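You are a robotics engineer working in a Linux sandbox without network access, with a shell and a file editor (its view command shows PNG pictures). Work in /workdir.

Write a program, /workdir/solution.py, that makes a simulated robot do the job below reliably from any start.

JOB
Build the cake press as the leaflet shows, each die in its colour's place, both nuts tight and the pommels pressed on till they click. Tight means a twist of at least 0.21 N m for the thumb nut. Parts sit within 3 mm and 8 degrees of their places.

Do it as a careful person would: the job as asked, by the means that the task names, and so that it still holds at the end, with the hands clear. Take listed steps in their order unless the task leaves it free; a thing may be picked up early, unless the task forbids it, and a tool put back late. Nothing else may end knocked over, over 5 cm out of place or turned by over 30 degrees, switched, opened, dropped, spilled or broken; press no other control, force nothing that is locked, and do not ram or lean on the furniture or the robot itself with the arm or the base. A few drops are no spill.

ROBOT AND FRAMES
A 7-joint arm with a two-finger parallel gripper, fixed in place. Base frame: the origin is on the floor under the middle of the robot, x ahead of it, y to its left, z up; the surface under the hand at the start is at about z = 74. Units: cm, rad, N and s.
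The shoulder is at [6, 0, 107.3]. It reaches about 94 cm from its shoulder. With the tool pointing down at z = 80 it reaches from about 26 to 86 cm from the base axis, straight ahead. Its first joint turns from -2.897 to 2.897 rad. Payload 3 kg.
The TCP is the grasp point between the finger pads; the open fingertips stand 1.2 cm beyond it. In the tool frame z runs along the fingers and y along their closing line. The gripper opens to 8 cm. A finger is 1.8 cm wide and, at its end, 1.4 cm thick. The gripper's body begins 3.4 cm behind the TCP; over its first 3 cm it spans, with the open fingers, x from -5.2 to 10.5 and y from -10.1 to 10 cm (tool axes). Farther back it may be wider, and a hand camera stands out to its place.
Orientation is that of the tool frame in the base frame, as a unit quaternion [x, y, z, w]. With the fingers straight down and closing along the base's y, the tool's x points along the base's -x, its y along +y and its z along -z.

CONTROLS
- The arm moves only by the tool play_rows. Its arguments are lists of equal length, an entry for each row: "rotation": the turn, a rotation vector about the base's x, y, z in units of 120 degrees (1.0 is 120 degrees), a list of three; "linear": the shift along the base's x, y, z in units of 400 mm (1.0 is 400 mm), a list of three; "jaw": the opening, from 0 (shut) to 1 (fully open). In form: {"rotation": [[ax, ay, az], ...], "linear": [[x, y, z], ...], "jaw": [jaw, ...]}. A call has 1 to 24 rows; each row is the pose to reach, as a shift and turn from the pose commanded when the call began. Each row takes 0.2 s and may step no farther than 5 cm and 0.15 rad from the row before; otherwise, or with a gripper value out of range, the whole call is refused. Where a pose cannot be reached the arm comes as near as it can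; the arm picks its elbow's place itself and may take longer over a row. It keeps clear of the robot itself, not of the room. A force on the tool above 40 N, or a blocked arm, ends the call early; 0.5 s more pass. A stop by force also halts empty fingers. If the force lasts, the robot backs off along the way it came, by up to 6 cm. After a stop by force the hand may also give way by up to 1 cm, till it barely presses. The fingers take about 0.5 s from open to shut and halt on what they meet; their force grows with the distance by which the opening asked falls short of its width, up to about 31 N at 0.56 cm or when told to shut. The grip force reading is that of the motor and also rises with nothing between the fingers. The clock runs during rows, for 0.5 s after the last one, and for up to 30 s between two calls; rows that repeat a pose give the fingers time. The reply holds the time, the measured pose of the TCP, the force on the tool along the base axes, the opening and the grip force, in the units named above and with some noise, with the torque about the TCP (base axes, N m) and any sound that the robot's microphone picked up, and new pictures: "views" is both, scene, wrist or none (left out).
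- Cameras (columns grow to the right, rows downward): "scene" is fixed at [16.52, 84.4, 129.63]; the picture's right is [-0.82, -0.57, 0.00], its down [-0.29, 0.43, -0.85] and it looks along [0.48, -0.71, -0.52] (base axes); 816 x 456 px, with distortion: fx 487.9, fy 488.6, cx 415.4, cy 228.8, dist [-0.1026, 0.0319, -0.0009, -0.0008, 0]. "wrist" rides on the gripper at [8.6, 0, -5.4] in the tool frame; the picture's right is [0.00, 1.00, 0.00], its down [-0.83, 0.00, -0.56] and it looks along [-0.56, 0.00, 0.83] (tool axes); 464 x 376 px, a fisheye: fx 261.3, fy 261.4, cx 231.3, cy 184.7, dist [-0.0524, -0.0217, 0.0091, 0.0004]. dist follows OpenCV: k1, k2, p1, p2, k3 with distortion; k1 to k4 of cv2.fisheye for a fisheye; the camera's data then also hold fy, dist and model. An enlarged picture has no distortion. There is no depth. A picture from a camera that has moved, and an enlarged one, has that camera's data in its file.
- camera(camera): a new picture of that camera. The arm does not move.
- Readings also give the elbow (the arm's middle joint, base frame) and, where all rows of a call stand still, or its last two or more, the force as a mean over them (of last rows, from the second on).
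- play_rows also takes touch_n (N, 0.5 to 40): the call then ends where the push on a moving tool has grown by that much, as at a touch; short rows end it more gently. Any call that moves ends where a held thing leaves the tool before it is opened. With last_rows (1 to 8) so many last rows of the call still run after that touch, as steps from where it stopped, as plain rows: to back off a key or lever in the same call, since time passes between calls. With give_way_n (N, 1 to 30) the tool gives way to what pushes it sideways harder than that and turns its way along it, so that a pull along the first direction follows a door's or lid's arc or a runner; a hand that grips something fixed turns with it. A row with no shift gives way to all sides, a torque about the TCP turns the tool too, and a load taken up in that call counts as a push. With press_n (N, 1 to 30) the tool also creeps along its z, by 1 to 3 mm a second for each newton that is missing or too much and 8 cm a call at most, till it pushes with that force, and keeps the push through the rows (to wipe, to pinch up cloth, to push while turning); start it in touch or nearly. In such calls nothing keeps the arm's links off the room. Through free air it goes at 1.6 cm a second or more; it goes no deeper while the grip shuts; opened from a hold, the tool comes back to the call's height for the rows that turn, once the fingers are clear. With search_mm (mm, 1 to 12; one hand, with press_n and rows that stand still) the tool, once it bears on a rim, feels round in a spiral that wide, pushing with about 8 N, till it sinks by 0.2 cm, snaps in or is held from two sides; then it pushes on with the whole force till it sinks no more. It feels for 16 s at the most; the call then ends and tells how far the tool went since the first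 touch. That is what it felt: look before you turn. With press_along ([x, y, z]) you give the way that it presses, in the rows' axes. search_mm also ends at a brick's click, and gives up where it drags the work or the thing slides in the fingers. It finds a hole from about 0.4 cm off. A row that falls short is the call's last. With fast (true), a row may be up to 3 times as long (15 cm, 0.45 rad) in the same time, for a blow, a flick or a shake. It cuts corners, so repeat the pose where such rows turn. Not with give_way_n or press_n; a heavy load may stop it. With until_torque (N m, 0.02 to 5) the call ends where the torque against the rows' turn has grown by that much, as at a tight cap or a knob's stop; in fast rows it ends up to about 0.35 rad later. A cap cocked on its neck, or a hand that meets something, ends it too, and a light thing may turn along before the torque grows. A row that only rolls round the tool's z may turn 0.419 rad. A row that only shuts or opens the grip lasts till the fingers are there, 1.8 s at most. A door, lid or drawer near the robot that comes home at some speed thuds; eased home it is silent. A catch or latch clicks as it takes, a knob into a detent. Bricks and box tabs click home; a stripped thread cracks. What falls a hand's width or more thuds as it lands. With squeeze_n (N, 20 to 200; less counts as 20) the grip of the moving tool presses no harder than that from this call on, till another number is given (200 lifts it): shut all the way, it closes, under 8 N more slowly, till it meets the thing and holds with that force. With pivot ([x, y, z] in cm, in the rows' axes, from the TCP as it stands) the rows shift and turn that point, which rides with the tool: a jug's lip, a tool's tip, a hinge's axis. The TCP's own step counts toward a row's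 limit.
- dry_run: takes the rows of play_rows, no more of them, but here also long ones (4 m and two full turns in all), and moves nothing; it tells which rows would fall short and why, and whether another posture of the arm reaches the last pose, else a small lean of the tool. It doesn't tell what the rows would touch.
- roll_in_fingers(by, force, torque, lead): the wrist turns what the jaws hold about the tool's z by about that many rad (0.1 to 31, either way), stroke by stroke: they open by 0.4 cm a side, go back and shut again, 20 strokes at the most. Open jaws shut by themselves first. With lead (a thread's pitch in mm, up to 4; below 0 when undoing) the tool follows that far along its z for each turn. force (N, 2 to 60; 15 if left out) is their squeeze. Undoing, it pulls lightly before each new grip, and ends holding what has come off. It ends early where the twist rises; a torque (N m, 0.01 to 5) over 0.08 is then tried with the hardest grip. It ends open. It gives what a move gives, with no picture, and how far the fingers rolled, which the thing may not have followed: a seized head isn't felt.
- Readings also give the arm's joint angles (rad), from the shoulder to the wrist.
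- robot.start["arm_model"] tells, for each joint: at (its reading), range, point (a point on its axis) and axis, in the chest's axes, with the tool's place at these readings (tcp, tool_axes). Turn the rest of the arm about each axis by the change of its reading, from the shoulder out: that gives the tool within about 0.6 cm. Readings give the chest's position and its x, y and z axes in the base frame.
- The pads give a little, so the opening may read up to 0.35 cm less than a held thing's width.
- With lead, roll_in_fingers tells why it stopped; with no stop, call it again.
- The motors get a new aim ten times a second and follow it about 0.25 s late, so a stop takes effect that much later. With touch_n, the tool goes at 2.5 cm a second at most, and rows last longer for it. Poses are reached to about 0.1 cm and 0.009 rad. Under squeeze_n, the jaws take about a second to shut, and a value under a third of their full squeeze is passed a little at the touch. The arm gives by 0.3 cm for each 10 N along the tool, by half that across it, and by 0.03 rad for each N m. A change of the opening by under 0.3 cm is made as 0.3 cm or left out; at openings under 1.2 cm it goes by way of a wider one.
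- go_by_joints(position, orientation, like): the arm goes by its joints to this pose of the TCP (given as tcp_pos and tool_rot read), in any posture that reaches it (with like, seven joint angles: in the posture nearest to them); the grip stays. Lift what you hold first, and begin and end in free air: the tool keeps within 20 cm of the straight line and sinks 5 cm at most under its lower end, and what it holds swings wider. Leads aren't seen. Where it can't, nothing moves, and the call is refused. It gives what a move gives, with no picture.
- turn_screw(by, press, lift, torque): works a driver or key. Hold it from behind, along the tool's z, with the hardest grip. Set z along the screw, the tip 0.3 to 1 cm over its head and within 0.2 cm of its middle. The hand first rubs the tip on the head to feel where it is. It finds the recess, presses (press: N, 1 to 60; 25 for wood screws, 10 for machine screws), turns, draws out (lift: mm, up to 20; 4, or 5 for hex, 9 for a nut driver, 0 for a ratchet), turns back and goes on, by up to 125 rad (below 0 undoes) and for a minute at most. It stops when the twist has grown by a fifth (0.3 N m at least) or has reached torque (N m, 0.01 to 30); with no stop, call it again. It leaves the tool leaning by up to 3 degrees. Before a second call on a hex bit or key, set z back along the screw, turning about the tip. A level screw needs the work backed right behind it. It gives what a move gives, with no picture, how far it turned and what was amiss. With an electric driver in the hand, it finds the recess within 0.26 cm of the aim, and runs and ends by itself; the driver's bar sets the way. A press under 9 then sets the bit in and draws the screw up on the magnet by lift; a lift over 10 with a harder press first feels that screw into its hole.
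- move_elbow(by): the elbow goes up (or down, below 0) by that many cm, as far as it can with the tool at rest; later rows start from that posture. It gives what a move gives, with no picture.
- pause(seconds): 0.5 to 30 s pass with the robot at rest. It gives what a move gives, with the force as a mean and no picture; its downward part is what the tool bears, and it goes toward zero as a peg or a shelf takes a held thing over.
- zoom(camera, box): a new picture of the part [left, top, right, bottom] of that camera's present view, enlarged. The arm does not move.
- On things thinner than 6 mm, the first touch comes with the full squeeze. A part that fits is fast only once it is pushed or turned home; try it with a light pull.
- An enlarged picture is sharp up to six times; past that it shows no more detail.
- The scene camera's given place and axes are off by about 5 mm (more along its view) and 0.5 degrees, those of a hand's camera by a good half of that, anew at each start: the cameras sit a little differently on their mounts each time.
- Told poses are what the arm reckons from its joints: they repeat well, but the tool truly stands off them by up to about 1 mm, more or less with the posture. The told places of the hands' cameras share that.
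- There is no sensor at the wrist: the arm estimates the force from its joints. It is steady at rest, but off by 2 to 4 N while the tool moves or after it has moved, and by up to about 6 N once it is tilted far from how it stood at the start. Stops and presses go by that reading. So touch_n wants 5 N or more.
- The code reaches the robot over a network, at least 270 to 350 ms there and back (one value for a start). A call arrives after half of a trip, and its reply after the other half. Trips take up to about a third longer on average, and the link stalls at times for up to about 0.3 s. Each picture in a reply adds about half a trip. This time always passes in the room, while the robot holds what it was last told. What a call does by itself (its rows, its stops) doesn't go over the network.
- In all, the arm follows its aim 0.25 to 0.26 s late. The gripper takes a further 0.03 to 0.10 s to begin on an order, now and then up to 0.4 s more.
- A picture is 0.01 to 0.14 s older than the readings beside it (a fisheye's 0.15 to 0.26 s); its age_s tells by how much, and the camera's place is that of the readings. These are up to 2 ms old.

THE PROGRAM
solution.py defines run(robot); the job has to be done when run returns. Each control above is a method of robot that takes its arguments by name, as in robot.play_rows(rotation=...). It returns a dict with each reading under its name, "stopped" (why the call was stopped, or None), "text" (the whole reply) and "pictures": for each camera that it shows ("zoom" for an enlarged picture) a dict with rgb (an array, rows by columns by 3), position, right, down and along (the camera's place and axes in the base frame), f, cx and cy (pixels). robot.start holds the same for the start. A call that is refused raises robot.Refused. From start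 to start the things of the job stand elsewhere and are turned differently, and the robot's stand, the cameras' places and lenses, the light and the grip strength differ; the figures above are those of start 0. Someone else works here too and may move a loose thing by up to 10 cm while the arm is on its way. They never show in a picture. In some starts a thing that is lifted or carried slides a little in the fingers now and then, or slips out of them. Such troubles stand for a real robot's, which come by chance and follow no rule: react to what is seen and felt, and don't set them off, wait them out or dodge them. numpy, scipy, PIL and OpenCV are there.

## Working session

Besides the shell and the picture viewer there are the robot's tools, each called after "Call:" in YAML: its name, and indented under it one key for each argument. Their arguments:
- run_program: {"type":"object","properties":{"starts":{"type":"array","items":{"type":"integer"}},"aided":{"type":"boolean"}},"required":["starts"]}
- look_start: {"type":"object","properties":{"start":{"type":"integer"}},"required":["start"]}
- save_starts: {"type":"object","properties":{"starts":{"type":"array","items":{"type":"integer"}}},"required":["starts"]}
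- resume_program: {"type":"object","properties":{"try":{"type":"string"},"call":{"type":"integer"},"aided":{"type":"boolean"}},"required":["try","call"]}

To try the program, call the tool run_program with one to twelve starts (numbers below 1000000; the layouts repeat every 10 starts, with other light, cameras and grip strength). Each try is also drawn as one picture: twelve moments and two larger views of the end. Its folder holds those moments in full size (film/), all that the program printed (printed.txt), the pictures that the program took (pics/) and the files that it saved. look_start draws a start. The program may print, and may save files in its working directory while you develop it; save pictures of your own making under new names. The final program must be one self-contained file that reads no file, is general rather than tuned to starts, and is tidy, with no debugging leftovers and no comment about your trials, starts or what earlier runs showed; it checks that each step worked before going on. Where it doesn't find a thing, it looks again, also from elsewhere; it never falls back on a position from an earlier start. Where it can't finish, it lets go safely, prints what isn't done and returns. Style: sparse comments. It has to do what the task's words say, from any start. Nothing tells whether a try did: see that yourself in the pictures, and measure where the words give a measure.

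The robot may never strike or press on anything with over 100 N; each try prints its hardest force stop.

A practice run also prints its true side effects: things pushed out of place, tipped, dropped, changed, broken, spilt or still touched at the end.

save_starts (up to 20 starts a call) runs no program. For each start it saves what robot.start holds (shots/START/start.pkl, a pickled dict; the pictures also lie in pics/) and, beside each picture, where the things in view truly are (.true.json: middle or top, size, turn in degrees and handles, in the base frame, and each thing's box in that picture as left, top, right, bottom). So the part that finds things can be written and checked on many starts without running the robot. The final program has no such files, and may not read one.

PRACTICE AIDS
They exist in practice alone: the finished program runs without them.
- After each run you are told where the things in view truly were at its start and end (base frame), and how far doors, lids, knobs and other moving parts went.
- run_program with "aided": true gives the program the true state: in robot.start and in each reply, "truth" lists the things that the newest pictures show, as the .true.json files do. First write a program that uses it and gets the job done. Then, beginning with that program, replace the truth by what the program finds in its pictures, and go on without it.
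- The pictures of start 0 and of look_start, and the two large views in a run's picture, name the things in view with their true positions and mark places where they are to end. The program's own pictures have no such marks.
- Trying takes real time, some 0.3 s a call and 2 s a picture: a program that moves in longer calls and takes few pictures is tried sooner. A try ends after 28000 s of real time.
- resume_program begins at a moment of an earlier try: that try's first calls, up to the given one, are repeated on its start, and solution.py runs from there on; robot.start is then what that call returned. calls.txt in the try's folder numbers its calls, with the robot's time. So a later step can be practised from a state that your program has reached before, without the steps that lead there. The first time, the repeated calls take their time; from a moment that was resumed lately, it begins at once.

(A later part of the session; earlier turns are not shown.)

```bash
cd /workdir; ls -la . src dev; wc -l src/*.py; cat src/a_geom.py src/b_shapes.py src/c_parts.py
```

```text
.:
total 100
drwxr-xr-x  8 agent agent  4096 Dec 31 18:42 .
drwxr-xr-x 22 root  root   4096 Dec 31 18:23 ..
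drwxr-xr-x  2 agent agent  4096 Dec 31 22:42 dev
drwxr-xr-x  2 agent agent  4096 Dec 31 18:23 pics
drwxr-xr-x 36 agent agent  4096 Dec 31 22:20 runs
drwxr-xr-x 22 agent agent  4096 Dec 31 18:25 shots
-rw-r--r--  1 agent agent 67892 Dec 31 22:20 solution.py
drwxr-xr-x  2 agent agent  4096 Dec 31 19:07 src
drwxr-xr-x  3 agent agent  4096 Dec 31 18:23 start0

dev:
total 124
drwxr-xr-x 2 agent agent 4096 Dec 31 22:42 .
drwxr-xr-x 8 agent agent 4096 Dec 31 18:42 ..
-rw-r--r-- 1 agent agent 2713 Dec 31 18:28 base.py
-rwxr-xr-x 1 agent agent  207 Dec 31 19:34 build.sh
-rw-r--r-- 1 agent agent 3106 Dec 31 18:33 cal1.py
-rw-r--r-- 1 agent agent 2400 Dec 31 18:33 cal2.py
-rw-r--r-- 1 agent agent  762 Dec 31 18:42 common.py
-rw-r--r-- 1 agent agent 1038 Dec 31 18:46 d1.py
-rw-r--r-- 1 agent agent 1185 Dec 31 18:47 d2.py
-rw-r--r-- 1 agent agent 1970 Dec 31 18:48 d3.py
-rw-r--r-- 1 agent agent 2327 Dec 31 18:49 d4.py
-rw-r--r-- 1 agent agent 2794 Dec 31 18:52 det1.py
-rw-r--r-- 1 agent agent 1838 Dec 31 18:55 det2.py
-rw-r--r-- 1 agent agent 2019 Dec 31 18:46 dims.py
-rw-r--r-- 1 agent agent  176 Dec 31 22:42 ed.py
-rw-r--r-- 1 agent agent 2038 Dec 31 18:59 harness.py
-rw-r--r-- 1 agent agent  768 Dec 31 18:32 mont.py
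-rw-r--r-- 1 agent agent  422 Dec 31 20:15 off.py
-rw-r--r-- 1 agent agent 1612 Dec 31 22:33 pics.py
-rw-r--r-- 1 agent agent 1248 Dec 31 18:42 prof.py
-rw-r--r-- 1 agent agent 1882 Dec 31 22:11 refit.py
-rw-r--r-- 1 agent agent  391 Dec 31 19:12 sheet.py
-rw-r--r-- 1 agent agent 1804 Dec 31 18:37 st1.py
-rw-r--r-- 1 agent agent 1438 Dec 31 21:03 state.py
-rw-r--r-- 1 agent agent  430 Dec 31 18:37 stats.py
-rw-r--r-- 1 agent agent 3444 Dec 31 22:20 t_drop.py
-rw-r--r-- 1 agent agent 1423 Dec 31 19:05 t_fine.py
-rw-r--r-- 1 agent agent  676 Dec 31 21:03 t_job.py
-rw-r--r-- 1 agent agent  269 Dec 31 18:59 t_survey.py
-rw-r--r-- 1 agent agent  507 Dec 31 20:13 t_x.py
-rw-r--r-- 1 agent agent  359 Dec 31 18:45 v1.py

src:
total 104
drwxr-xr-x 2 agent agent  4096 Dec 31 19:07 .
drwxr-xr-x 8 agent agent  4096 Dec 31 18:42 ..
-rw-r--r-- 1 agent agent  2980 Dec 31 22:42 a_geom.py
-rw-r--r-- 1 agent agent  4230 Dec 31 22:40 b_shapes.py
-rw-r--r-- 1 agent agent  4241 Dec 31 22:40 c_parts.py
-rw-r--r-- 1 agent agent  6353 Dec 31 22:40 d_view.py
-rw-r--r-- 1 agent agent  5815 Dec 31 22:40 e_map.py
-rw-r--r-- 1 agent agent  6339 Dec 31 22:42 f_arm.py
-rw-r--r-- 1 agent agent  7329 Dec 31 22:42 g_room.py
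-rw-r--r-- 1 agent agent  3422 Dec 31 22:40 h_eye.py
-rw-r--r-- 1 agent agent 10651 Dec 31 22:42 i_bench.py
-rw-r--r-- 1 agent agent 13740 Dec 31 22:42 j_handle.py
-rw-r--r-- 1 agent agent 12036 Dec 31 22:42 k_job.py
  112 src/a_geom.py
   87 src/b_shapes.py
   79 src/c_parts.py
  122 src/d_view.py
  102 src/e_map.py
  132 src/f_arm.py
  150 src/g_room.py
   69 src/h_eye.py
  196 src/i_bench.py
  247 src/j_handle.py
  227 src/k_job.py
 1523 total
"""Builds the three-cake press with one arm and its wrist camera. Units: cm, rad, N."""
import itertools
from contextlib import contextmanager
from dataclasses import dataclass, field

import cv2
import numpy as np
from scipy import ndimage
from scipy.optimize import least_squares
from scipy.spatial import cKDTree
from scipy.spatial.transform import Rotation

X, Y, Z = np.eye(3)
DOWN = np.diag([-1.0, 1.0, -1.0])


class Trouble(Exception):
    """A step did not work."""


class Stopped(Trouble):
    """The arm did not get where it was sent."""


def turn(vector):
    return Rotation.from_rotvec(vector).as_matrix()


def turn_of(matrix):
    return Rotation.from_matrix(matrix).as_rotvec()


def unit(v):
    return v / np.maximum(np.linalg.norm(v, axis=-1, keepdims=True), 1e-9)


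def heading(angle):
    return np.stack([np.cos(angle), np.sin(angle), np.zeros_like(angle)], -1)


def wrap(angle, span=2 * np.pi):
    return (angle + span / 2) % span - span / 2


def apart(a, b):
    return float(np.hypot(a[0] - b[0], a[1] - b[1]))


def level(p, z):
    return np.array([p[0], p[1], z], float)


def swing(a, b):
    """The shortest turn that takes direction a to direction b."""
    axis = np.cross(a, b)
    return unit(axis) * np.arctan2(np.linalg.norm(axis), a @ b)


def ball(centre, radius):
    return centre + radius * np.vstack([np.eye(3), -np.eye(3)])


def corners(boxes):
    return np.array([corner for box in boxes for corner in itertools.product(*np.transpose(box))])


def grid(*axes):
    """All sums of steps along the given (direction, reach, step) axes."""
    lines = [np.outer(np.arange(-round(reach / step), round(reach / step) + 1) * step, way)
             for way, reach, step in axes]
    points = np.zeros((1, 3))
    for line in lines:
        points = (points[:, None] + line).reshape(-1, 3)
    return points


@dataclass
class Pose:
    p: np.ndarray
    R: np.ndarray = field(default_factory=lambda: np.eye(3))

    def __matmul__(self, other):
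        return Pose(self.p + self.R @ other.p, self.R @ other.R)

    def inverse(self):
        return Pose(-self.R.T @ self.p, self.R.T)

    def out(self, points):
        return np.asarray(points, float) @ self.R.T + self.p

    def into(self, points):
        return (np.asarray(points, float) - self.p) @ self.R

    def moved(self, shift, spin=(0, 0, 0)):
        return Pose(self.p + shift, turn(spin) @ self.R)

    def spun(self, reach, step, axis=Z):
        return [self.moved(0, spin) for spin in grid((axis, reach, step))]

    def gap(self, other):
        return float(np.linalg.norm(other.p - self.p)), float(np.linalg.norm(turn_of(other.R @ self.R.T)))

    def toward(self, other, share):
        return self.moved(share * (other.p - self.p), share * turn_of(other.R @ self.R.T))

    @property
    def tilt(self):
        return float(np.arccos(np.clip(self.R[2, 2], -1, 1)))

    @property
    def yaw(self):
        return float(np.arctan2(self.R[1, 0], self.R[0, 0]))


# Shapes. edges(eye) gives the edge points seen from there, each with the direction across its edge.

def across(points, tangents, eye):
    return unit(np.cross(tangents, points - eye))


def circle(radius, centre, count):
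    angles = (np.arange(count) + 0.5) * 2 * np.pi / count
    return radius * heading(angles) + centre, heading(angles + np.pi / 2)


class Turned:
    """A solid of revolution, given by its half section as (radius, height) corners.
    From over it, only what lies above the given height shows; rough is how far the real thing is from round."""
    CELL = 0.01

    def __init__(self, *section, above=-1.0, rough=0.0):
        self.section = np.array(section, float)
        self.radius, self.height = self.section.max(0)
        self.above, self.rough = above, rough
        solid = np.zeros((int(self.height / self.CELL) + 9, int(self.radius / self.CELL) + 9), np.uint8)
        cv2.fillPoly(solid, [np.round(self.section / self.CELL).astype(np.int32) + [0, 4]], 1)
        self.solid = cv2.erode(solid, np.ones((3, 3), np.uint8)) > 0

    def rings(self):
        corners = self.section[np.linalg.norm(self.section - np.roll(self.section, 1, 0), axis=1) > 0.3]
        middles = (self.section + np.roll(self.section, 1, 0))[np.abs(np.diff(self.section[:, 1], prepend=0)) > 3] / 2
        return np.vstack([circle(r, h * Z, int(1 + 7 * r))[0] for r, h in (*corners, *middles)])

    def edges(self, eye):
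        points, normals = [], []
        sides = np.roll(self.section, -1, 0) - self.section
        ways = unit(sides)
        distance, bearing = np.hypot(eye[0], eye[1]) + 1e-6, np.arctan2(eye[1], eye[0])
        for i, (r, h) in enumerate(self.section):
            if r > 0 and ways[i] @ ways[i - 1] < 0.93:
                p, t = circle(r, h * Z, int(30 + 25 * r))
                points.append(p)
                normals.append(across(p, t, eye))
            nr, nz = ways[i, 1], -ways[i, 0]
            length = np.linalg.norm(sides[i])
            if nr > 0.05 and length > 0.2:
                count = int(3 + 4 * length)
                rs, hs = (self.section[i] + np.outer((np.arange(count) + 0.5) / count, sides[i])).T
                cosine = (rs * nr + (hs - eye[2]) * nz) / (distance * nr)
                ok = np.abs(cosine) < 1
                for sign in (1, -1):
                    out = heading(bearing + sign * np.arccos(cosine[ok]))
                    points.append(out * rs[ok, None] + np.outer(hs[ok], Z))
                    normals.append(out * nr + nz * Z)
        points, normals = np.vstack(points), np.vstack(normals)
        rays = points[:, None] + unit(eye - points)[:, None] * np.geomspace(0.03, 11, 90)[:, None]
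        rows = np.clip(rays[..., 2] / self.CELL + 4.5, 0, self.solid.shape[0] - 1).astype(int)
        cols = np.clip(np.hypot(rays[..., 0], rays[..., 1]) / self.CELL + 0.5, 0, self.solid.shape[1] - 1)
        seen = ~self.solid[rows, cols.astype(int)].any(1) & ((points[:, 2] > self.above) | (eye[2] < 0))
        return points[seen], normals[seen]


class Drawn:
    """Level rectangles (x, y, z, length, width) and circles (x, y, z, radius)."""
    rough = 0.0

    def __init__(self, rectangles=(), circles=()):
        parts = [circle(r, np.array([x, y, z]), int(24 + 18 * r)) for x, y, z, r in circles]
        for x, y, z, length, width in rectangles:
            for sign in (1, -1):
                for along, other, a, b in ((X, Y, length, width), (Y, X, width, length)):
                    steps = np.linspace(-1, 1, int(8 + 1.5 * a)) * max(a / 2 - 0.8, 0.3 * a)
                    parts.append((np.outer(steps, along) + sign * b / 2 * other + [x, y, z],
                                  np.tile(along, (len(steps), 1))))
        self.points, self.tangents = (np.vstack(p) for p in zip(*parts))

    def edges(self, eye):
        return self.points, across(self.points, self.tangents, eye)


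class Group:
    rough = 0.0

    def __init__(self, *members):
        self.members = [(shape, np.array(at, float)) for shape, at in members]

    def edges(self, eye):
        found = [(shape.edges(eye - at), at) for shape, at in self.members]
        return np.vstack([e[0] + at for e, at in found]), np.vstack([e[1] for e, _ in found])


# The press. Heights count from each part's underside; the base's frame lies in the middle of its top,
# with x along it and the yellow stripe toward -y.

PITCH, SPAN = 7.8, 13.5
BASE_THICK, SHOULDER, STUD_TOP = 1.6, 6.2, 8.6

PEG = Turned((0, 0), (0.5, 0), (0.5, 0.45), (0.35, 0.6), (0, 0.6), above=0.1)
POST = Turned((0, 0), (0.9, 0), (0.9, SHOULDER - 0.15), (0.75, SHOULDER), (0.4, SHOULDER),
              (0.4, STUD_TOP - 0.2), (0.3, STUD_TOP), (0, STUD_TOP), above=4.5)
STRIPE = Drawn([(0, -3.8, 0, 8, 1)])
PEGS = Group(*((PEG, k * PITCH * X) for k in (-1, 0, 1)))
POSTS = Group((POST, -SPAN * X), (POST, SPAN * X))
BASE = Group((STRIPE, 0 * X), (PEGS, 0 * X), (POSTS, 0 * X))
BASE_RIM = Group((STRIPE, 0 * X), (Drawn([(0, 0, 0, 32, 9)]), 0 * X))


def drilled(length, width, thick, big, small):
    holes = [(k * PITCH, 0, thick, big) for k in (-1, 0, 1)] + [(k * SPAN, 0, thick, small) for k in (-1, 1)]
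    return Drawn([(0, 0, thick, length - 0.06, width - 0.06)], holes)


DIE = Turned((0, 0.7), (0.55, 0.7), (0.55, 0), (2.13, 0), (2.2, 0.07), (2.2, 1.5), (2.1, 1.6), (0, 1.6), above=0.02)
TUBE = Turned((2.26, 0.05), (2.46, 0.05), (2.46, 3.38), (2.26, 3.38))
PLUNGER = Turned((0, 0), (2.05, 0), (2.2, 0.15), (2.2, 0.91), (0.5, 0.91), (0.5, 9.05), (0.35, 9.2), (0, 9.2))
BUSH = Turned((0.55, 0), (0.7, 0), (0.795, 0.1), (0.795, 1.04), (1.3, 1.04), (1.3, 1.86), (1.26, 1.9),
              (0.61, 1.9), (0.55, 1.84))
NUT = Turned((0.45, 0), (0.9, 0), (0.9, 0.6), (1.615, 0.6), (1.615, 1.66), (0.45, 1.66), above=0.3, rough=0.03)
POMMEL = Turned((0, 1.2), (0.55, 1.2), (0.55, 0), (0.98, 0), (0.98, 1.24), (1.5, 1.59), (1.5, 2.39), (1.15, 2.68),
                (0.6, 2.9), (0, 2.97))

# What shows of a seat from above.
DIE_TOP, TUBE_TOP = Turned(*DIE.section, above=1.0), Turned(*TUBE.section, above=3.0)
STEM_TOP, STUD = Turned(*PLUNGER.section, above=8.0), Turned(*POST.section, above=7.4)
FLANGE = Turned(*BUSH.section, above=1.1)


@dataclass(eq=False)
class Kind:
    name: str
    count: int
    shape: object
    width: float
    height: float
    tips: float           # height of the fingertips in the grasp
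    face: tuple           # radius and height of the circle that shows best from above
    tint: tuple           # ranges of log red/green, green/blue and brightness against the wood
    rests: tuple = (0,)   # the tilts, in degrees, at which it can lie on the table
    waist: float = 0.0    # where along its axis it is taken when it has fallen over
    length: float = 0.0

    def resting(self, place, R):
        """Its pose when, turned by R, it lies with its middle over a place."""
        section = np.array([(self.length / 2, 0)]) if self.length else self.shape.section
        lift = (section @ [np.hypot(*R[:2, 2]), -R[2, 2]]).max()
        return Pose(level(place - self.height / 2 * R[:, 2], place[2] + lift), R)


def die(colour, tint):
    return Kind(f'{colour} die', 1, DIE, 4.4, 1.6, 0.88, (2.2, 1.55), tint, (0, 90, 180), 1.6)


ANY = (-9, 9)
PALE = ((-0.38, -0.05), (-0.48, -0.1), (-0.25, 9))
YELLOW = die('yellow', ((-0.3, 0.2), (0.17, 9), ANY))
RED = die('red', ((0.2, 9), (-9, 0.1), ANY))
GREEN = die('green', ((-9, -0.38), (-0.2, 9), ANY))
TUBES = Kind('tube', 3, TUBE, 4.92, 3.4, 1.8, (2.36, 3.4), ((-0.2, 0.2), (-0.25, 0.17), (-9, 0.3)), (0, 90), 2.6)
PLUNGERS = Kind('plunger', 3, PLUNGER, 1.0, 9.2, 6.8, (2.2, 0.9), PALE, (0, 102), 7.0)
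BUSHES = Kind('bush', 3, BUSH, 2.6, 1.9, 1.15, (1.3, 1.9), ((-0.25, 0.45), (-0.25, 9), ANY), (0, 63, 90, 180), 1.75)
NUTS = Kind('thumb nut', 2, NUT, 3.2, 1.66, 0.35, (1.6, 1.66), ((0.1, 9), (-0.25, 9), ANY), (0, 40, 90, 180), 1.65)
POMMELS = Kind('pommel', 3, POMMEL, 3.0, 2.9, 1.1, (1.5, 2.3), ((-0.4, 0.02), (-0.55, -0.05), (-9, -0.1)),
               (0, 72, 90, 135, 180), 2.0)
ROUND = (YELLOW, RED, GREEN, TUBES, PLUNGERS, BUSHES, NUTS, POMMELS)
PLATE = Kind('bed plate', 1, drilled(31, 5.8, 0.8, 2.51, 0.98), 5.8, 0.8, 0.1, (2.5, 2.0), PALE, length=31)
BAR = Kind('guide bar', 1, drilled(30, 3.6, 1.0, 0.87, 0.48), 3.6, 1.0, 0.25, (0.85, 1.0), PALE, length=30)
STAND = Kind('base', 1, BASE, 9.0, 0, 0, (0, BASE_THICK), ((-9, -0.25), (-9, -0.36), ANY), length=32)
REST = Kind('rest under the plate', 1, None, 8.5, 1.2, 0, (), (), length=27)
```

```bash
cd /workdir; cat src/d_view.py src/e_map.py
```

```text
# Pictures and the fitting of shapes to them.

class View:
    """An enlarged (pinhole) picture; hidden(points) tells what the hand covers."""
    MIX = np.array([[0.3, 0.5, 0.2], [1.2, -1.2, 0], [0.45, 0.45, -0.9]], np.float32)

    def __init__(self, picture, pose, hidden=None):
        self.rgb = np.asarray(picture['rgb'], np.float32)
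        self.pose, self.f = pose, picture['f']
        self.centre = np.array([picture['cx'], picture['cy']]) - 0.5
        self.size = np.array(self.rgb.shape[1::-1])
        self.hidden = hidden or (lambda points: np.zeros(len(points), bool))
        self.sharp = cv2.GaussianBlur(self.rgb, (0, 0), 0.9) @ self.MIX.T
        self.blurred = {}

    def project(self, points):
        c = self.pose.into(points)
        return c[..., :2] / np.maximum(c[..., 2:], 1e-3) * self.f + self.centre

    def shows(self, points, margin=4):
        uv = self.project(points)
        return ((uv > margin) & (uv < self.size - 1 - margin)).all(-1)

    def sample(self, image, points):
        uv = self.project(points).astype(np.float32)
        return cv2.remap(image, uv[..., 0], uv[..., 1], cv2.INTER_LINEAR, borderMode=cv2.BORDER_REPLICATE)

    def pixel(self, point):
        return float(self.pose.into(point)[..., 2].mean() / self.f)

    def edges(self, shape, pose):
        points, normals = shape.edges(pose.into(self.pose.p))
        points, normals = pose.out(points), normals @ pose.R.T
        seen = self.shows(points) & ~self.hidden(points)
        return points[seen], normals[seen]

    def slopes(self, blur):
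        if blur not in self.blurred:
            soft = cv2.GaussianBlur(self.sharp, (0, 0), blur)
            self.blurred[blur] = [g * (blur + 1) / (soft[..., :1] + 20) for g in np.gradient(soft, axis=(0, 1))]
        return self.blurred[blur]

    def match(self, shape, pose, shifts, step):
        """How well the shape's edges lie on the picture's, for each shift."""
        points, normals = self.edges(shape, pose)
        if len(points) < 12:
            return np.zeros(len(shifts))
        thin = 1 + len(points) // 260
        points, normals = points[::thin], normals[::thin]
        blur = max(round(0.55 * step / self.pixel(points), 1), 0.8)
        places = points + shifts[:, None]
        gy, gx = (self.sample(slope, places) for slope in self.slopes(blur))
        nx, ny = unit(normals @ self.pose.R[:, :2]).T[..., None]
        force = np.linalg.norm(gx * nx + gy * ny, axis=2) - np.linalg.norm(gx * ny - gy * nx, axis=2)
        force = np.maximum(force, 0) * self.shows(places, 0)
        return (force / (force + 0.07)).mean(1)

    def offsets(self, points, normals, reach):
        """Distance to the picture's edge along each normal, and that edge's weight."""
        pixel = self.pixel(points)
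        steps = np.arange(-2 * reach - 3, 2 * reach + 4) / 2
        tangents = unit(np.cross(normals, points - self.pose.p))
        line = points[:, None] + normals[:, None] * (steps * pixel)[:, None]
        values = sum(self.sample(self.sharp, line + tangents[:, None] * k * pixel) for k in (-1.5, 0, 1.5)) / 3
        slope = np.linalg.norm(values[:, 2:] - values[:, :-2], axis=2) / (values[..., 0].mean(1, keepdims=True) + 20)
        before, here, after = slope[:, :-2], slope[:, 1:-1], slope[:, 2:]
        steps = steps[2:-2]
        peaks = np.where((here >= before) & (here > after), here, 0)
        pick = np.arange(len(points)), np.argmax(peaks * np.exp(-0.5 * (steps / (0.7 * reach)) ** 2), 1)
        bend = np.minimum(before[pick] - 2 * here[pick] + after[pick], -1e-9)
        fine = np.clip(0.5 * (before[pick] - after[pick]) / bend, -1, 1)
        force = np.maximum(peaks[pick] - 0.008, 0)
        return (steps[pick[1]] + fine / 2) * pixel, force / (force + 0.03)


def robust(rows, offsets, weights, prior, drift, tolerance):
    """Least squares that drops outliers; prior holds each unknown's spread about -drift."""
    step = np.zeros(rows.shape[1])
    for limit in (3, 2, 1.4, 1, 1):
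        miss = (offsets - rows @ step) / (limit * tolerance)
        w = weights * np.maximum(1 - miss ** 2, 0) ** 2 / tolerance ** 2
        step = np.linalg.solve(rows.T * w @ rows + np.diag(prior ** -2.0),
                               rows.T @ (w * offsets) - drift / prior ** 2)
    return step


def fit(views, shape, pose, spread, frame=np.eye(3), reaches=(5, 4, 3, 2, 2)):
    """Refines a pose. spread: how far it may shift and turn along the frame's axes.
    Returns the pose and the share of the shape's edges that the pictures bear out."""
    prior, drift, support = np.maximum(np.array(spread, float), 1e-5), np.zeros(6), 0.0
    for reach in reaches:
        found = []
        for view in views:
            points, normals = view.edges(shape, pose)
            if len(points) >= 12:
                offsets, weights = view.offsets(points, normals, max(reach, int(2 * shape.rough / view.pixel(points))))
                rows = np.hstack([normals @ frame, np.cross(points - pose.p, normals) @ frame])
                found.append((rows, offsets, weights, np.full(len(points), view.pixel(points))))
        if not found:
            return pose, 0.0
        rows, offsets, weights, pixel = (np.concatenate(f) for f in zip(*found))
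        step = robust(rows, offsets, weights, prior, drift, np.maximum(pixel * (0.8 + 0.4 * reach), 2.5 * shape.rough))
        pose, drift = pose.moved(frame @ step[:3], frame @ step[3:]), drift + step
        close = np.abs(offsets - rows @ step) < np.maximum(1.1 * pixel, 0.015 + shape.rough)
        support = float(np.mean(close * np.minimum(2.5 * weights, 1)))
    return pose, support


def search(view, shape, poses, spread, axes, step, frame=np.eye(3)):
    """Tries the poses over a grid of (direction, reach) axes and refines the best places."""
    shifts = grid(*((way, reach, step) for way, reach in axes))
    scores = np.array([view.match(shape, pose, shifts, step) for pose in poses])
    results, top = [], scores.max()
    for _ in range(3):
        i, k = np.unravel_index(scores.argmax(), scores.shape)
        if scores[i, k] < 0.75 * top:
            break
        results.append(fit([view], shape, poses[i].moved(shifts[k]), spread, frame))
        scores[max(i - 1, 0):i + 2, np.linalg.norm(shifts - shifts[k], axis=1) < 1.8 * step] = 0
    return max(results, key=lambda r: r[1])


class Ground:
    """A wide view redrawn from straight above, for finding things on the table."""
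    CELL = 0.14

    def __init__(self, view, table):
        self.view, self.table, self.z = view, table, table + 1.6
        rays = np.c_[(corners([((0, 0), view.size)]) - view.centre) / view.f, np.ones(4)] @ view.pose.R.T
        feet = view.pose.p + rays * ((self.z - view.pose.p[2]) / np.minimum(rays[:, 2:], -0.4))
        xs, ys = np.meshgrid(*(np.arange(a, b, self.CELL) for a, b in zip(feet.min(0)[:2], feet.max(0))))
        self.points = np.dstack([xs, ys, np.full_like(xs, self.z)])
        self.inside = view.shows(self.points, 2)
        rgb = cv2.GaussianBlur(view.sample(view.rgb, self.points), (0, 0), 0.7)
        logs = np.log(rgb + 8)
        tint = np.dstack([-np.diff(logs), logs[..., 1]])
        woody = self.inside & self.within(tint, ((0.06, 0.45), (0.15, 0.65), ANY))
        self.tint = tint - np.median(tint[woody if woody.any() else self.inside], 0)
        self.wood = self.inside & self.within(self.tint, ((-0.12, 0.16), (-0.13, 0.2), (-1.0, 0.6)))
        soft = rgb @ View.MIX.T
        gy, gx = np.gradient(soft, axis=(0, 1))
        slope = np.sqrt((gx * gx + gy * gy).sum(2)) + 1e-6
        weight = self.inside / (slope * (slope + 0.05 * (soft[..., 0] + 20)))
        self.grain = (gx * gx - gy * gy).sum(2) * weight, (2 * gx * gy).sum(2) * weight

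    @staticmethod
    def within(tint, ranges):
        low, high = np.array(ranges).T
        return ((tint > low) & (tint < high)).all(-1)

    def scale(self, height):
        return (self.view.pose.p[2] - self.z) / (self.view.pose.p[2] - self.table - height)

    def foot(self, point, height):
        return level(self.view.pose.p + (point - self.view.pose.p) / self.scale(height), self.table)

    def rounds(self):
        """(score, kind, place) of every circle with the size and colour of a round part."""
        found = []
        for kind in ROUND:
            radius = kind.face[0] * self.scale(kind.face[1]) / self.CELL
            y, x = np.mgrid[2 * (slice(-int(radius + 3), int(radius + 3) + 1),)]
            r = np.hypot(x, y) + 1e-9
            ring = np.exp(-((r - radius) ** 2))
            ring /= ring.sum() * r * r
            score = sum(cv2.filter2D(g, -1, ring * k, borderType=cv2.BORDER_CONSTANT)
                        for g, k in zip(self.grain, (x * x - y * y, 2 * x * y)))
            spokes = heading(np.arange(32) * np.pi / 16)[:, :2]
            for at in np.argwhere((score > 0.42) & (score == ndimage.maximum_filter(score, 15))):
                face, around = (tuple(np.clip(np.rint(at + spokes * d), 0, np.array(score.shape) - 1).astype(int).T)
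                                for d in (0.68 * radius, radius + 1.0 / self.CELL))
                if (self.inside[face].all() and self.wood[around].mean() > 0.4
                        and self.within(np.median(self.tint[face], 0), kind.tint)):
                    found.append((float(score[tuple(at)]), kind, self.foot(self.points[tuple(at)], kind.face[1])))
        return sorted(found, key=lambda f: -f[0])

    def slab(self, kind):
        """Score and pose of the patch that looks most like a long part."""
        coarse = 3
        mask = (self.within(self.tint, kind.tint) & self.inside).astype(np.float32)
        mask = cv2.blur(mask, (coarse, coarse))[::coarse, ::coarse]
        cell = coarse * self.CELL / self.scale(kind.face[1])
        half = int((kind.length / 2 + 3) / cell)
        y, x = np.mgrid[-half:half + 1, -half:half + 1] * cell
        best = (0.0, None)
        for yaw in np.radians(np.arange(0, 180, 2)):
            u, v = x * np.cos(yaw) + y * np.sin(yaw), y * np.cos(yaw) - x * np.sin(yaw)
            out = np.maximum(np.abs(u) - kind.length / 2, np.abs(v) - kind.width / 2)
            holes = (np.hypot(wrap(u, PITCH), v) < kind.face[0]) & (np.abs(u) < 1.5 * PITCH)
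            body = (out < 0) & ~holes
            around = (out < 1.5) & ~body
            score = cv2.filter2D(mask, -1, body / body.sum() - around / around.sum(), borderType=cv2.BORDER_CONSTANT)
            i, j = np.unravel_index(score.argmax(), score.shape)
            if score[i, j] > best[0]:
                place = self.foot(self.points[coarse * i, coarse * j], kind.face[1])
                best = float(score[i, j]), Pose(place + (kind.face[1] - kind.height) * Z, turn(yaw * Z))
        return best

    def cells(self, points):
        eye = self.view.pose.p
        drawn = eye + (points - eye) * self.scale(points[..., 2:] - self.table)
        return ((drawn - self.points[0, 0])[..., :2] / self.CELL).astype(np.float32)

    def bare(self, points):
        """For points of the table top: whether they are in view, and whether wood shows there."""
        cells = self.cells(points)
        return (cv2.remap(m.astype(np.float32), cells, None, cv2.INTER_LINEAR) > 0.5 for m in (self.inside, self.wood))

    def patches(self, kind, where, known):
        """Places of patches, of about a part's colour, that are neither wood nor one of the known things."""
        odd = (self.inside & ~self.wood & where).astype(np.uint8)
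        for thing in known:
            hull = cv2.convexHull(self.cells(thing.points())).astype(np.int32)
            cv2.polylines(cv2.fillConvexPoly(odd, hull, 0), [hull], True, 0, 5)
        labels, count = ndimage.label(ndimage.binary_dilation(odd, iterations=3))
        coloured, places = self.within(self.tint, kind.tint) | (kind is TUBES), []
        for label in range(1, count + 1):
            patch = (labels == label) & (odd > 0)
            middle = self.points[patch].mean(0)
            if 0.8 < patch.sum() * self.CELL ** 2 < 45 and coloured[patch].mean() > 0.2:
                places += [self.foot(middle, 1.3)] * (not self.view.hidden(middle[None])[0])
        return places
```

```bash
cd /workdir; cat src/f_arm.py src/g_room.py src/h_eye.py
```

```text
class Arm:
    """Moves the hand. A stance is radius, bearing, height, twist against the bearing, and lean (x, y)."""
    UPPER_ARM, FOREARM, CRANK, OFFSET, FLANGE = 32.7, 39.3, 0.212, 8.8, 20.7
    TWISTS = np.radians([-102, 192])

    def __init__(self, robot):
        self.robot, self.reading, self.jaw = robot, robot.start, 8.0
        self.aim, self.loaded, self.sounds, self.shunned = self.pose, False, '', []
        self.shoulder = np.add(robot.start['chest position'], robot.start['arm_model']['point'][1])

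    @property
    def pose(self):
        return Pose(np.array(self.reading['tcp_pos'], float), Rotation.from_quat(self.reading['tool_rot']).as_matrix())

    @property
    def opening(self):
        return self.reading['opening']

    def bearing(self, point):
        return float(np.arctan2(point[1] - self.shoulder[1], point[0] - self.shoulder[0]))

    def stance(self, pose):
        lean, bearing = swing(-Z, pose.R[:, 2]), self.bearing(pose.p)
        twist = Pose(pose.p, turn(-lean) @ pose.R @ DOWN).yaw - bearing
        middle = self.TWISTS.mean()
        return np.array([apart(pose.p, self.shoulder), bearing, pose.p[2], middle + wrap(twist - middle), *lean[:2]])

    def posed(self, stance):
        radius, bearing, z, twist, *lean = stance
        return Pose(level(self.shoulder + radius * heading(bearing), z),
                    turn([*lean, 0]) @ turn((bearing + twist) * Z) @ DOWN)

    def at(self, point, twist=0.0, lean=0.0):
        """The hand at a point; with a lean above 0 the fingers point away from the robot."""
        bearing = self.bearing(point)
        return self.posed([apart(point, self.shoulder), bearing, point[2], twist,
                           *lean * heading(bearing - np.pi / 2)[:2]])

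    def posture(self, pose):
        """With the elbow up: the wrist's centre, the forearm's direction, and that from the wrist to the tool's axis."""
        along = pose.R[:, 2]
        wrist = flange = pose.p - self.FLANGE * along
        for _ in range(4):
            line = wrist - self.shoulder
            span, ahead = np.linalg.norm(line), unit(level(line, 0))
            cosine = (span ** 2 + self.FOREARM ** 2 - self.UPPER_ARM ** 2) / (2 * span * self.FOREARM)
            slope = np.arcsin(line[2] / span) - np.arccos(min(cosine, 1)) - self.CRANK
            forearm = ahead * np.cos(slope) + Z * np.sin(slope)
            out = unit(forearm - (forearm @ along) * along)
            out *= np.copysign(1, out @ ahead)
            wrist = flange - self.OFFSET * out
        return wrist, forearm, out

    def reaches(self, pose, spare=0.0):
        wrist, forearm, out = self.posture(pose)
        x, y, _ = -out @ pose.R
        twists = np.array([self.stance(pose)[3], np.arctan2(y, x)])
        return (21.5 + spare < np.linalg.norm(wrist - self.shoulder) < 71.3 - spare
                and (np.abs(wrap(twists - self.TWISTS.mean())) < np.ptp(self.TWISTS) / 2).all()
                and (pose.R[2, 2] < -0.995 or forearm @ out > 0.2)
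                and not any(np.less(pose.gap(bad), (1.5, 0.3)).all() for bad in self.shunned))

    @contextmanager
    def trying(self, goal):
        """A pose on the way to which the arm is stopped is not chosen again."""
        try:
            yield
        except Stopped:
            self.shunned.append(goal)
            raise

    def ask(self, control, **arguments):
        try:
            return getattr(self.robot, control)(**arguments)
        except self.robot.Refused as refusal:
            raise Trouble(f'{control} was refused: {refusal}') from None

    def call(self, control, **arguments):
        self.reading = self.ask(control, **arguments)
        self.aim = self.pose
        self.sounds += str(self.reading.get('heard', ''))
        if self.loaded and (self.opening < 0.4 or 'left the tool' in str(self.reading['stopped'])):
            self.loaded = False
            raise Trouble('the part slipped out of the fingers')
        return self.reading['stopped']

    def play(self, poses, **options):
        """Runs through the poses, one a row. Returns why it was stopped, or None."""
        for first in range(0, len(poses), 24):
            rows, aim = poses[first:first + 24], self.aim
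            stopped = self.call('play_rows', linear=[((row.p - aim.p) / 40).tolist() for row in rows],
                                rotation=[(turn_of(row.R @ aim.R.T) / np.radians(120)).tolist() for row in rows],
                                jaw=[self.jaw / 8] * len(rows), **options)
            if stopped:
                return stopped
            if 'press_n' not in options:
                if np.greater(self.pose.gap(rows[-1]), (1.0, 0.07)).any():
                    return 'it fell short'
                # The joints move in small steps, so a reading only nudges the belief in what was commanded.
                self.aim = rows[-1].toward(self.pose, 0.25 if first + 24 >= len(poses) else 0)
        return None

    def follow(self, path, step=4.5, **options):
        """Goes along a path with a soft start and end, by at most step cm a row."""
        path = [self.aim, *path]
        marks = np.cumsum([0] + [max(np.divide(a.gap(b), (step, min(0.04 * step + 0.01, 0.135)))) + 1e-9
                                 for a, b in zip(path, path[1:])])
        count = int(np.ceil(marks[-1])) + (2 if step > 1 else 0)
        speeds = np.minimum(np.minimum(np.arange(count) + 1, count - np.arange(count)), 2 if step > 1 else 1)
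        places = np.interp(np.cumsum(speeds) / speeds.sum() * marks[-1], marks, np.arange(len(path)))
        legs = np.minimum(places.astype(int), len(path) - 2)
        return self.play([path[i].toward(path[i + 1], s - i) for i, s in zip(legs, places)], **options)

    def go(self, *path, step=4.5):
        stopped = self.follow(path, step)
        if stopped:
            raise Stopped(f'the arm was stopped: {stopped}')

    def creep(self, goal):
        """Goes slowly, and no further than to a touch."""
        if self.follow([goal], 0.5, touch_n=8):
            raise Stopped('the hand met something on its way')

    def grip(self, opening):
        self.jaw = float(np.clip(opening, 0, 8))
        self.play([self.aim] * 4)

    def raise_elbow(self):
        if abs(self.reading['joint angles'][2]) > 0.45:
            self.call('move_elbow', by=25)


def hand_boxes(opening):
    """Fingers, body, cable box, camera, its stalk and wrist, as (low, high) corners in the tool frame."""
    w = opening / 2
    fingers = [box for side in (1, -1) for box in (((-0.9, side * w, -0.6), (0.9, side * (w + 1.4), 1.2)),
                                                   ((-1.1, side * w, -3.4), (1.1, side * (w + 2.5), -0.6)))]
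    return np.sort(fingers + [((-2.1, -10.3, -10.3), (2.1, 10.3, -3.3)), ((-5.3, -1.7, -10), (-2, 1.7, -4.2)),
                              ((7, -1.3, -10), (10.9, 1.3, -4.3)), ((2, -1.3, -10), (7.5, 1.3, -6)),
                              ((-5, -5, -28), (5, 5, -10))], axis=1)


@dataclass(eq=False)
class Thing:
    kind: Kind
    pose: Pose
    fitted: bool = False
    stray: bool = False   # it may have fallen or been knocked, so it may lie any way up
    support: float = 1.0

    @property
    def middle(self):
        return self.pose.out(self.kind.height / 2 * Z)

    @property
    def fallen(self):
        return self.pose.tilt > 0.3

    def outline(self):
        """Points all over it that the hand must keep off, in its own frame."""
        kind = self.kind
        if not kind.length:
            return kind.shape.rings()
        top = grid((X, kind.length / 2, kind.length / 30), (Y, kind.width / 2, kind.width / 6)) + kind.height * Z
        if kind is STAND:
            return np.vstack([top, POST.rings() + SPAN * X, POST.rings() - SPAN * X])
        return np.vstack([top, top - kind.height * Z])

    def points(self):
        return self.pose.out(self.outline())

    def covers(self, points, margin):
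        kind = self.kind
        if kind.length:
            local = np.abs(self.pose.into(points))
            return (local[..., 0] < kind.length / 2 + margin) & (local[..., 1] < kind.width / 2 + margin)
        reach = max(kind.shape.radius, kind.height / 2 * np.sin(self.pose.tilt))
        return np.linalg.norm((points - self.middle)[..., :2], axis=-1) < reach + margin


class Room:
    """What stands where: the parts, and whatever else hides the table's wood."""
    CELL = 0.5

    def __init__(self, arm, table):
        self.arm, self.table, self.things = arm, table, []
        reach = np.arange(-110, 110, self.CELL)
        self.cells = np.dstack([*np.meshgrid(reach, reach), np.zeros((len(reach),) * 2)]) + level(arm.shoulder, 0)
        self.seen, self.wood = np.zeros((2, *self.cells.shape[:2]), bool)
        self.clutter = np.zeros((0, 3))

    def learn(self, ground):
        seen, wood = ground.bare(self.cells + self.table * Z)
        self.seen |= seen
        self.wood |= wood
        known = np.any([self.under(thing) for thing in self.things], 0)
        depth = ndimage.distance_transform_edt(self.seen & ~self.wood & ~known) * self.CELL
        depth = np.where(depth > 0.6, ndimage.maximum_filter(depth, 3), 0)
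        depth[np.linalg.norm(self.cells - level(self.arm.shoulder, 0), axis=2) < 40] = 0
        cells, depth = self.cells[::3, ::3], ndimage.maximum_filter(depth, 2)[::3, ::3]
        self.clutter = (cells + (self.table + np.minimum(2.5 * depth, 26))[..., None] * Z)[depth > 0]

    def under(self, thing):
        return thing.covers(self.cells + self.table * Z, 1.5)

    def enter(self, thing):
        if thing and not any(np.linalg.norm(thing.middle - other.middle) < 1.5 for other in self.things):
            self.things.append(thing)

    def strike(self, thing):
        self.things.remove(thing)
        self.wood |= self.under(thing)

    def loose(self, kind):
        return [thing for thing in self.things if thing.kind is kind and not thing.fitted]

    def lacks(self, kind):
        return sum(thing.kind is kind for thing in self.things) < kind.count

    def wooden(self, points):
        cells = np.rint((points - self.cells[0, 0]) / self.CELL).astype(int).clip(0, len(self.cells) - 1)
        return self.wood[cells[..., 1], cells[..., 0]]

    def open_table(self):
        """A function that tells how far points lie from all things and from the rim of the wood."""
        rim = self.cells[ndimage.binary_dilation(self.wood) & ~self.wood]
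        tree = cKDTree(np.vstack([rim, self.obstacles()])[:, :2])
        return lambda points: (tree.query(points[:, :2])[0] * self.wooden(points)).min()

    def obstacles(self, but=(), unknown=True):
        return np.vstack([self.clutter[:None if unknown else 0]] + [t.points() for t in self.things if t not in but])

    @contextmanager
    def imagining(self, added, removed=()):
        things, self.things = self.things, [t for t in self.things if t not in removed] + added
        yield
        self.things = things

    def clearance(self, pose, boxes, points):
        """Distance from the hand, with all that lies behind it, and from the forearm to the points."""
        local = pose.into(points)
        local = local[(np.abs(local[:, :2]) < 24).all(1) & (local[:, 2] > -30)]
        outside = np.maximum(np.maximum(boxes[:, :1] - local, local - boxes[:, 1:]), 0)
        outside[..., 2] = np.maximum(local[:, 2] - boxes[:, 1:, 2], 0)
        wrist, forearm, _ = self.arm.posture(pose)
        nearest = wrist + np.clip((points - wrist) @ forearm, -30, 0)[:, None] * forearm
        return min(np.linalg.norm(outside, axis=2).min(initial=20),
                   np.linalg.norm(points - nearest, axis=1).min(initial=30) - 8)

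    def best(self, choices, boxes, but=(), margin=0.15):
        """Of (pose, cost) choices, the one in reach that leaves the hand most room; None if none is safe."""
        known, unknown, scored = self.obstacles(but, False), self.clutter, []
        hull = corners(boxes)
        for pose, cost in choices:
            lowest = pose.out(hull)[:, 2].min()
            if lowest > self.table + 0.08 and self.arm.reaches(pose):
                room = self.clearance(pose, boxes, known[known[:, 2] > lowest - 0.03])
                if room > margin:
                    doubt = min(self.clearance(pose, boxes, unknown), 3)
                    scored.append((2 * np.sqrt(min(room, 1.8)) + np.sqrt(doubt) - cost, pose))
        return max(scored, key=lambda s: s[0])[1] if scored else None

    def lifted(self, pose, boxes, points, margin, floor=0.0):
        """The pose, raised until the boxes are margin from the points and floor above the table."""
        pose = pose.moved(max(self.table + floor - pose.out(corners(boxes))[:, 2].min(), 0) * Z)
        points = points[np.linalg.norm((points - pose.p)[:, :2], axis=1) < 45]
        while pose.p[2] < self.table + 36 and self.clearance(pose, boxes, points) < margin:
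            pose = pose.moved(Z)
        return pose

    def route(self, start, goal, boxes, points, margin, floor):
        """Poses from above start to above goal that pass over everything."""
        a, b = self.arm.stance(start), self.arm.stance(goal)
        change = np.abs(b - a) * [1, max(a[0], b[0]), 0, 14, 20, 20]
        stances = np.linspace(a, b, int(np.linalg.norm(change) / 2) + 2)
        for stance in stances:
            stance[2] = self.lifted(self.arm.posed(stance), boxes, points, margin, floor).p[2]
        heights, order = ndimage.maximum_filter1d(stances[:, 2], 3), np.arange(len(stances))
        stances[:, 2] = (heights - 1.5 * np.abs(order - order[:, None])).max(1)
        return [self.arm.posed(stance) for stance in stances]


class Eye:
    """The wrist camera."""
    WIDE = (110, 8, 354, 252)

    def __init__(self, arm):
        self.arm, picture = arm, arm.robot.start['pictures']['wrist']
        self.lens = np.array([[picture['f'], 0, picture['cx']], [0, picture['fy'], picture['cy']], [0, 0, 1]])
        self.distortion, self.size = np.array(picture['dist'], float), np.array(np.shape(picture['rgb'])[1::-1])
        told = self.told(picture)
        self.axes = arm.pose.R.T @ told.R
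        self.mount = Pose(told.into(picture['position']))

    def told(self, picture):
        """The camera's told axes, set at the TCP."""
        axes = Rotation.from_matrix(np.array([picture['right'], picture['down'], picture['along']]).T)
        return Pose(self.arm.pose.p, axes.as_matrix())

    @property
    def in_tool(self):
        return Pose(np.zeros(3), self.axes) @ self.mount

    def look(self, points=None, load=()):
        """An enlarged picture of the points, or a wide one; load: boxes round what the hand holds."""
        hand, box = self.arm.pose, self.WIDE
        if points is not None:
            rays = (hand @ self.in_tool).into(points)
            rays[:, 2] = np.maximum(rays[:, 2], 0.3 * np.linalg.norm(rays, axis=1))
            uv = cv2.fisheye.projectPoints(rays[None], np.zeros(3), np.zeros(3), self.lens, self.distortion)[0][0]
            low, high = (np.clip(corner, 4, self.size - 4) for corner in (uv.min(0), uv.max(0)))
            half = np.clip((high - low).max() / 2, 36, 150)
            middle = np.clip((low + high) / 2, half, self.size - half)
            box = (*(middle - half), *(middle + half))
        picture = self.arm.ask('zoom', camera='wrist', box=[float(side) for side in box])['pictures']['zoom']
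        boxes = np.array([*hand_boxes(self.arm.opening)[:6], *load]) + [[-0.08], [0.08]]
        eye = self.in_tool.p

        def hidden(places):
            rays = hand.into(places) - eye
            cuts = (boxes[:, :, None] - eye) / np.where(np.abs(rays) < 1e-9, 1e-9, rays)
            enter, leave = cuts.min(1).max(-1), cuts.max(1).min(-1)
            return ((enter < np.minimum(leave, 1)) & (leave > 0)).any(0)

        return View(picture, self.told(picture) @ self.mount, hidden)

    def calibrate(self, sights, base):
        """Finds the camera's mount and the base's pose from (view, base as fitted in it) pairs."""
        cuts = []
        for view, pose in sights:
            points, normals = view.edges(BASE, pose)
            offsets, weights = view.offsets(points, normals, 2)
            good = (weights > 0.4) & (np.abs(offsets) < view.pixel(points))
            planes = normals[good] @ view.pose.R
            marks = view.pose.into(points + normals * offsets[:, None])[good]
            cuts.append((view.pose, pose.into(points[good]), planes, (planes * marks).sum(1)))

        def poses(x):
            return Pose(x[:3], turn(x[3:6] / 20)), base.moved([x[6], x[7], 0], x[8] / 20 * Z)

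        def misses(x):
            error, pose = poses(x)
            return np.concatenate([((camera @ error).into(pose.out(points)) * planes).sum(1) - depths
                                   for camera, points, planes, depths in cuts] + [0.05 * x])

        result = least_squares(misses, np.zeros(9), loss='soft_l1', f_scale=0.03)
        error, pose = poses(result.x)
        self.mount = self.mount @ error
        return pose, float(np.median(np.abs(result.fun)))
```

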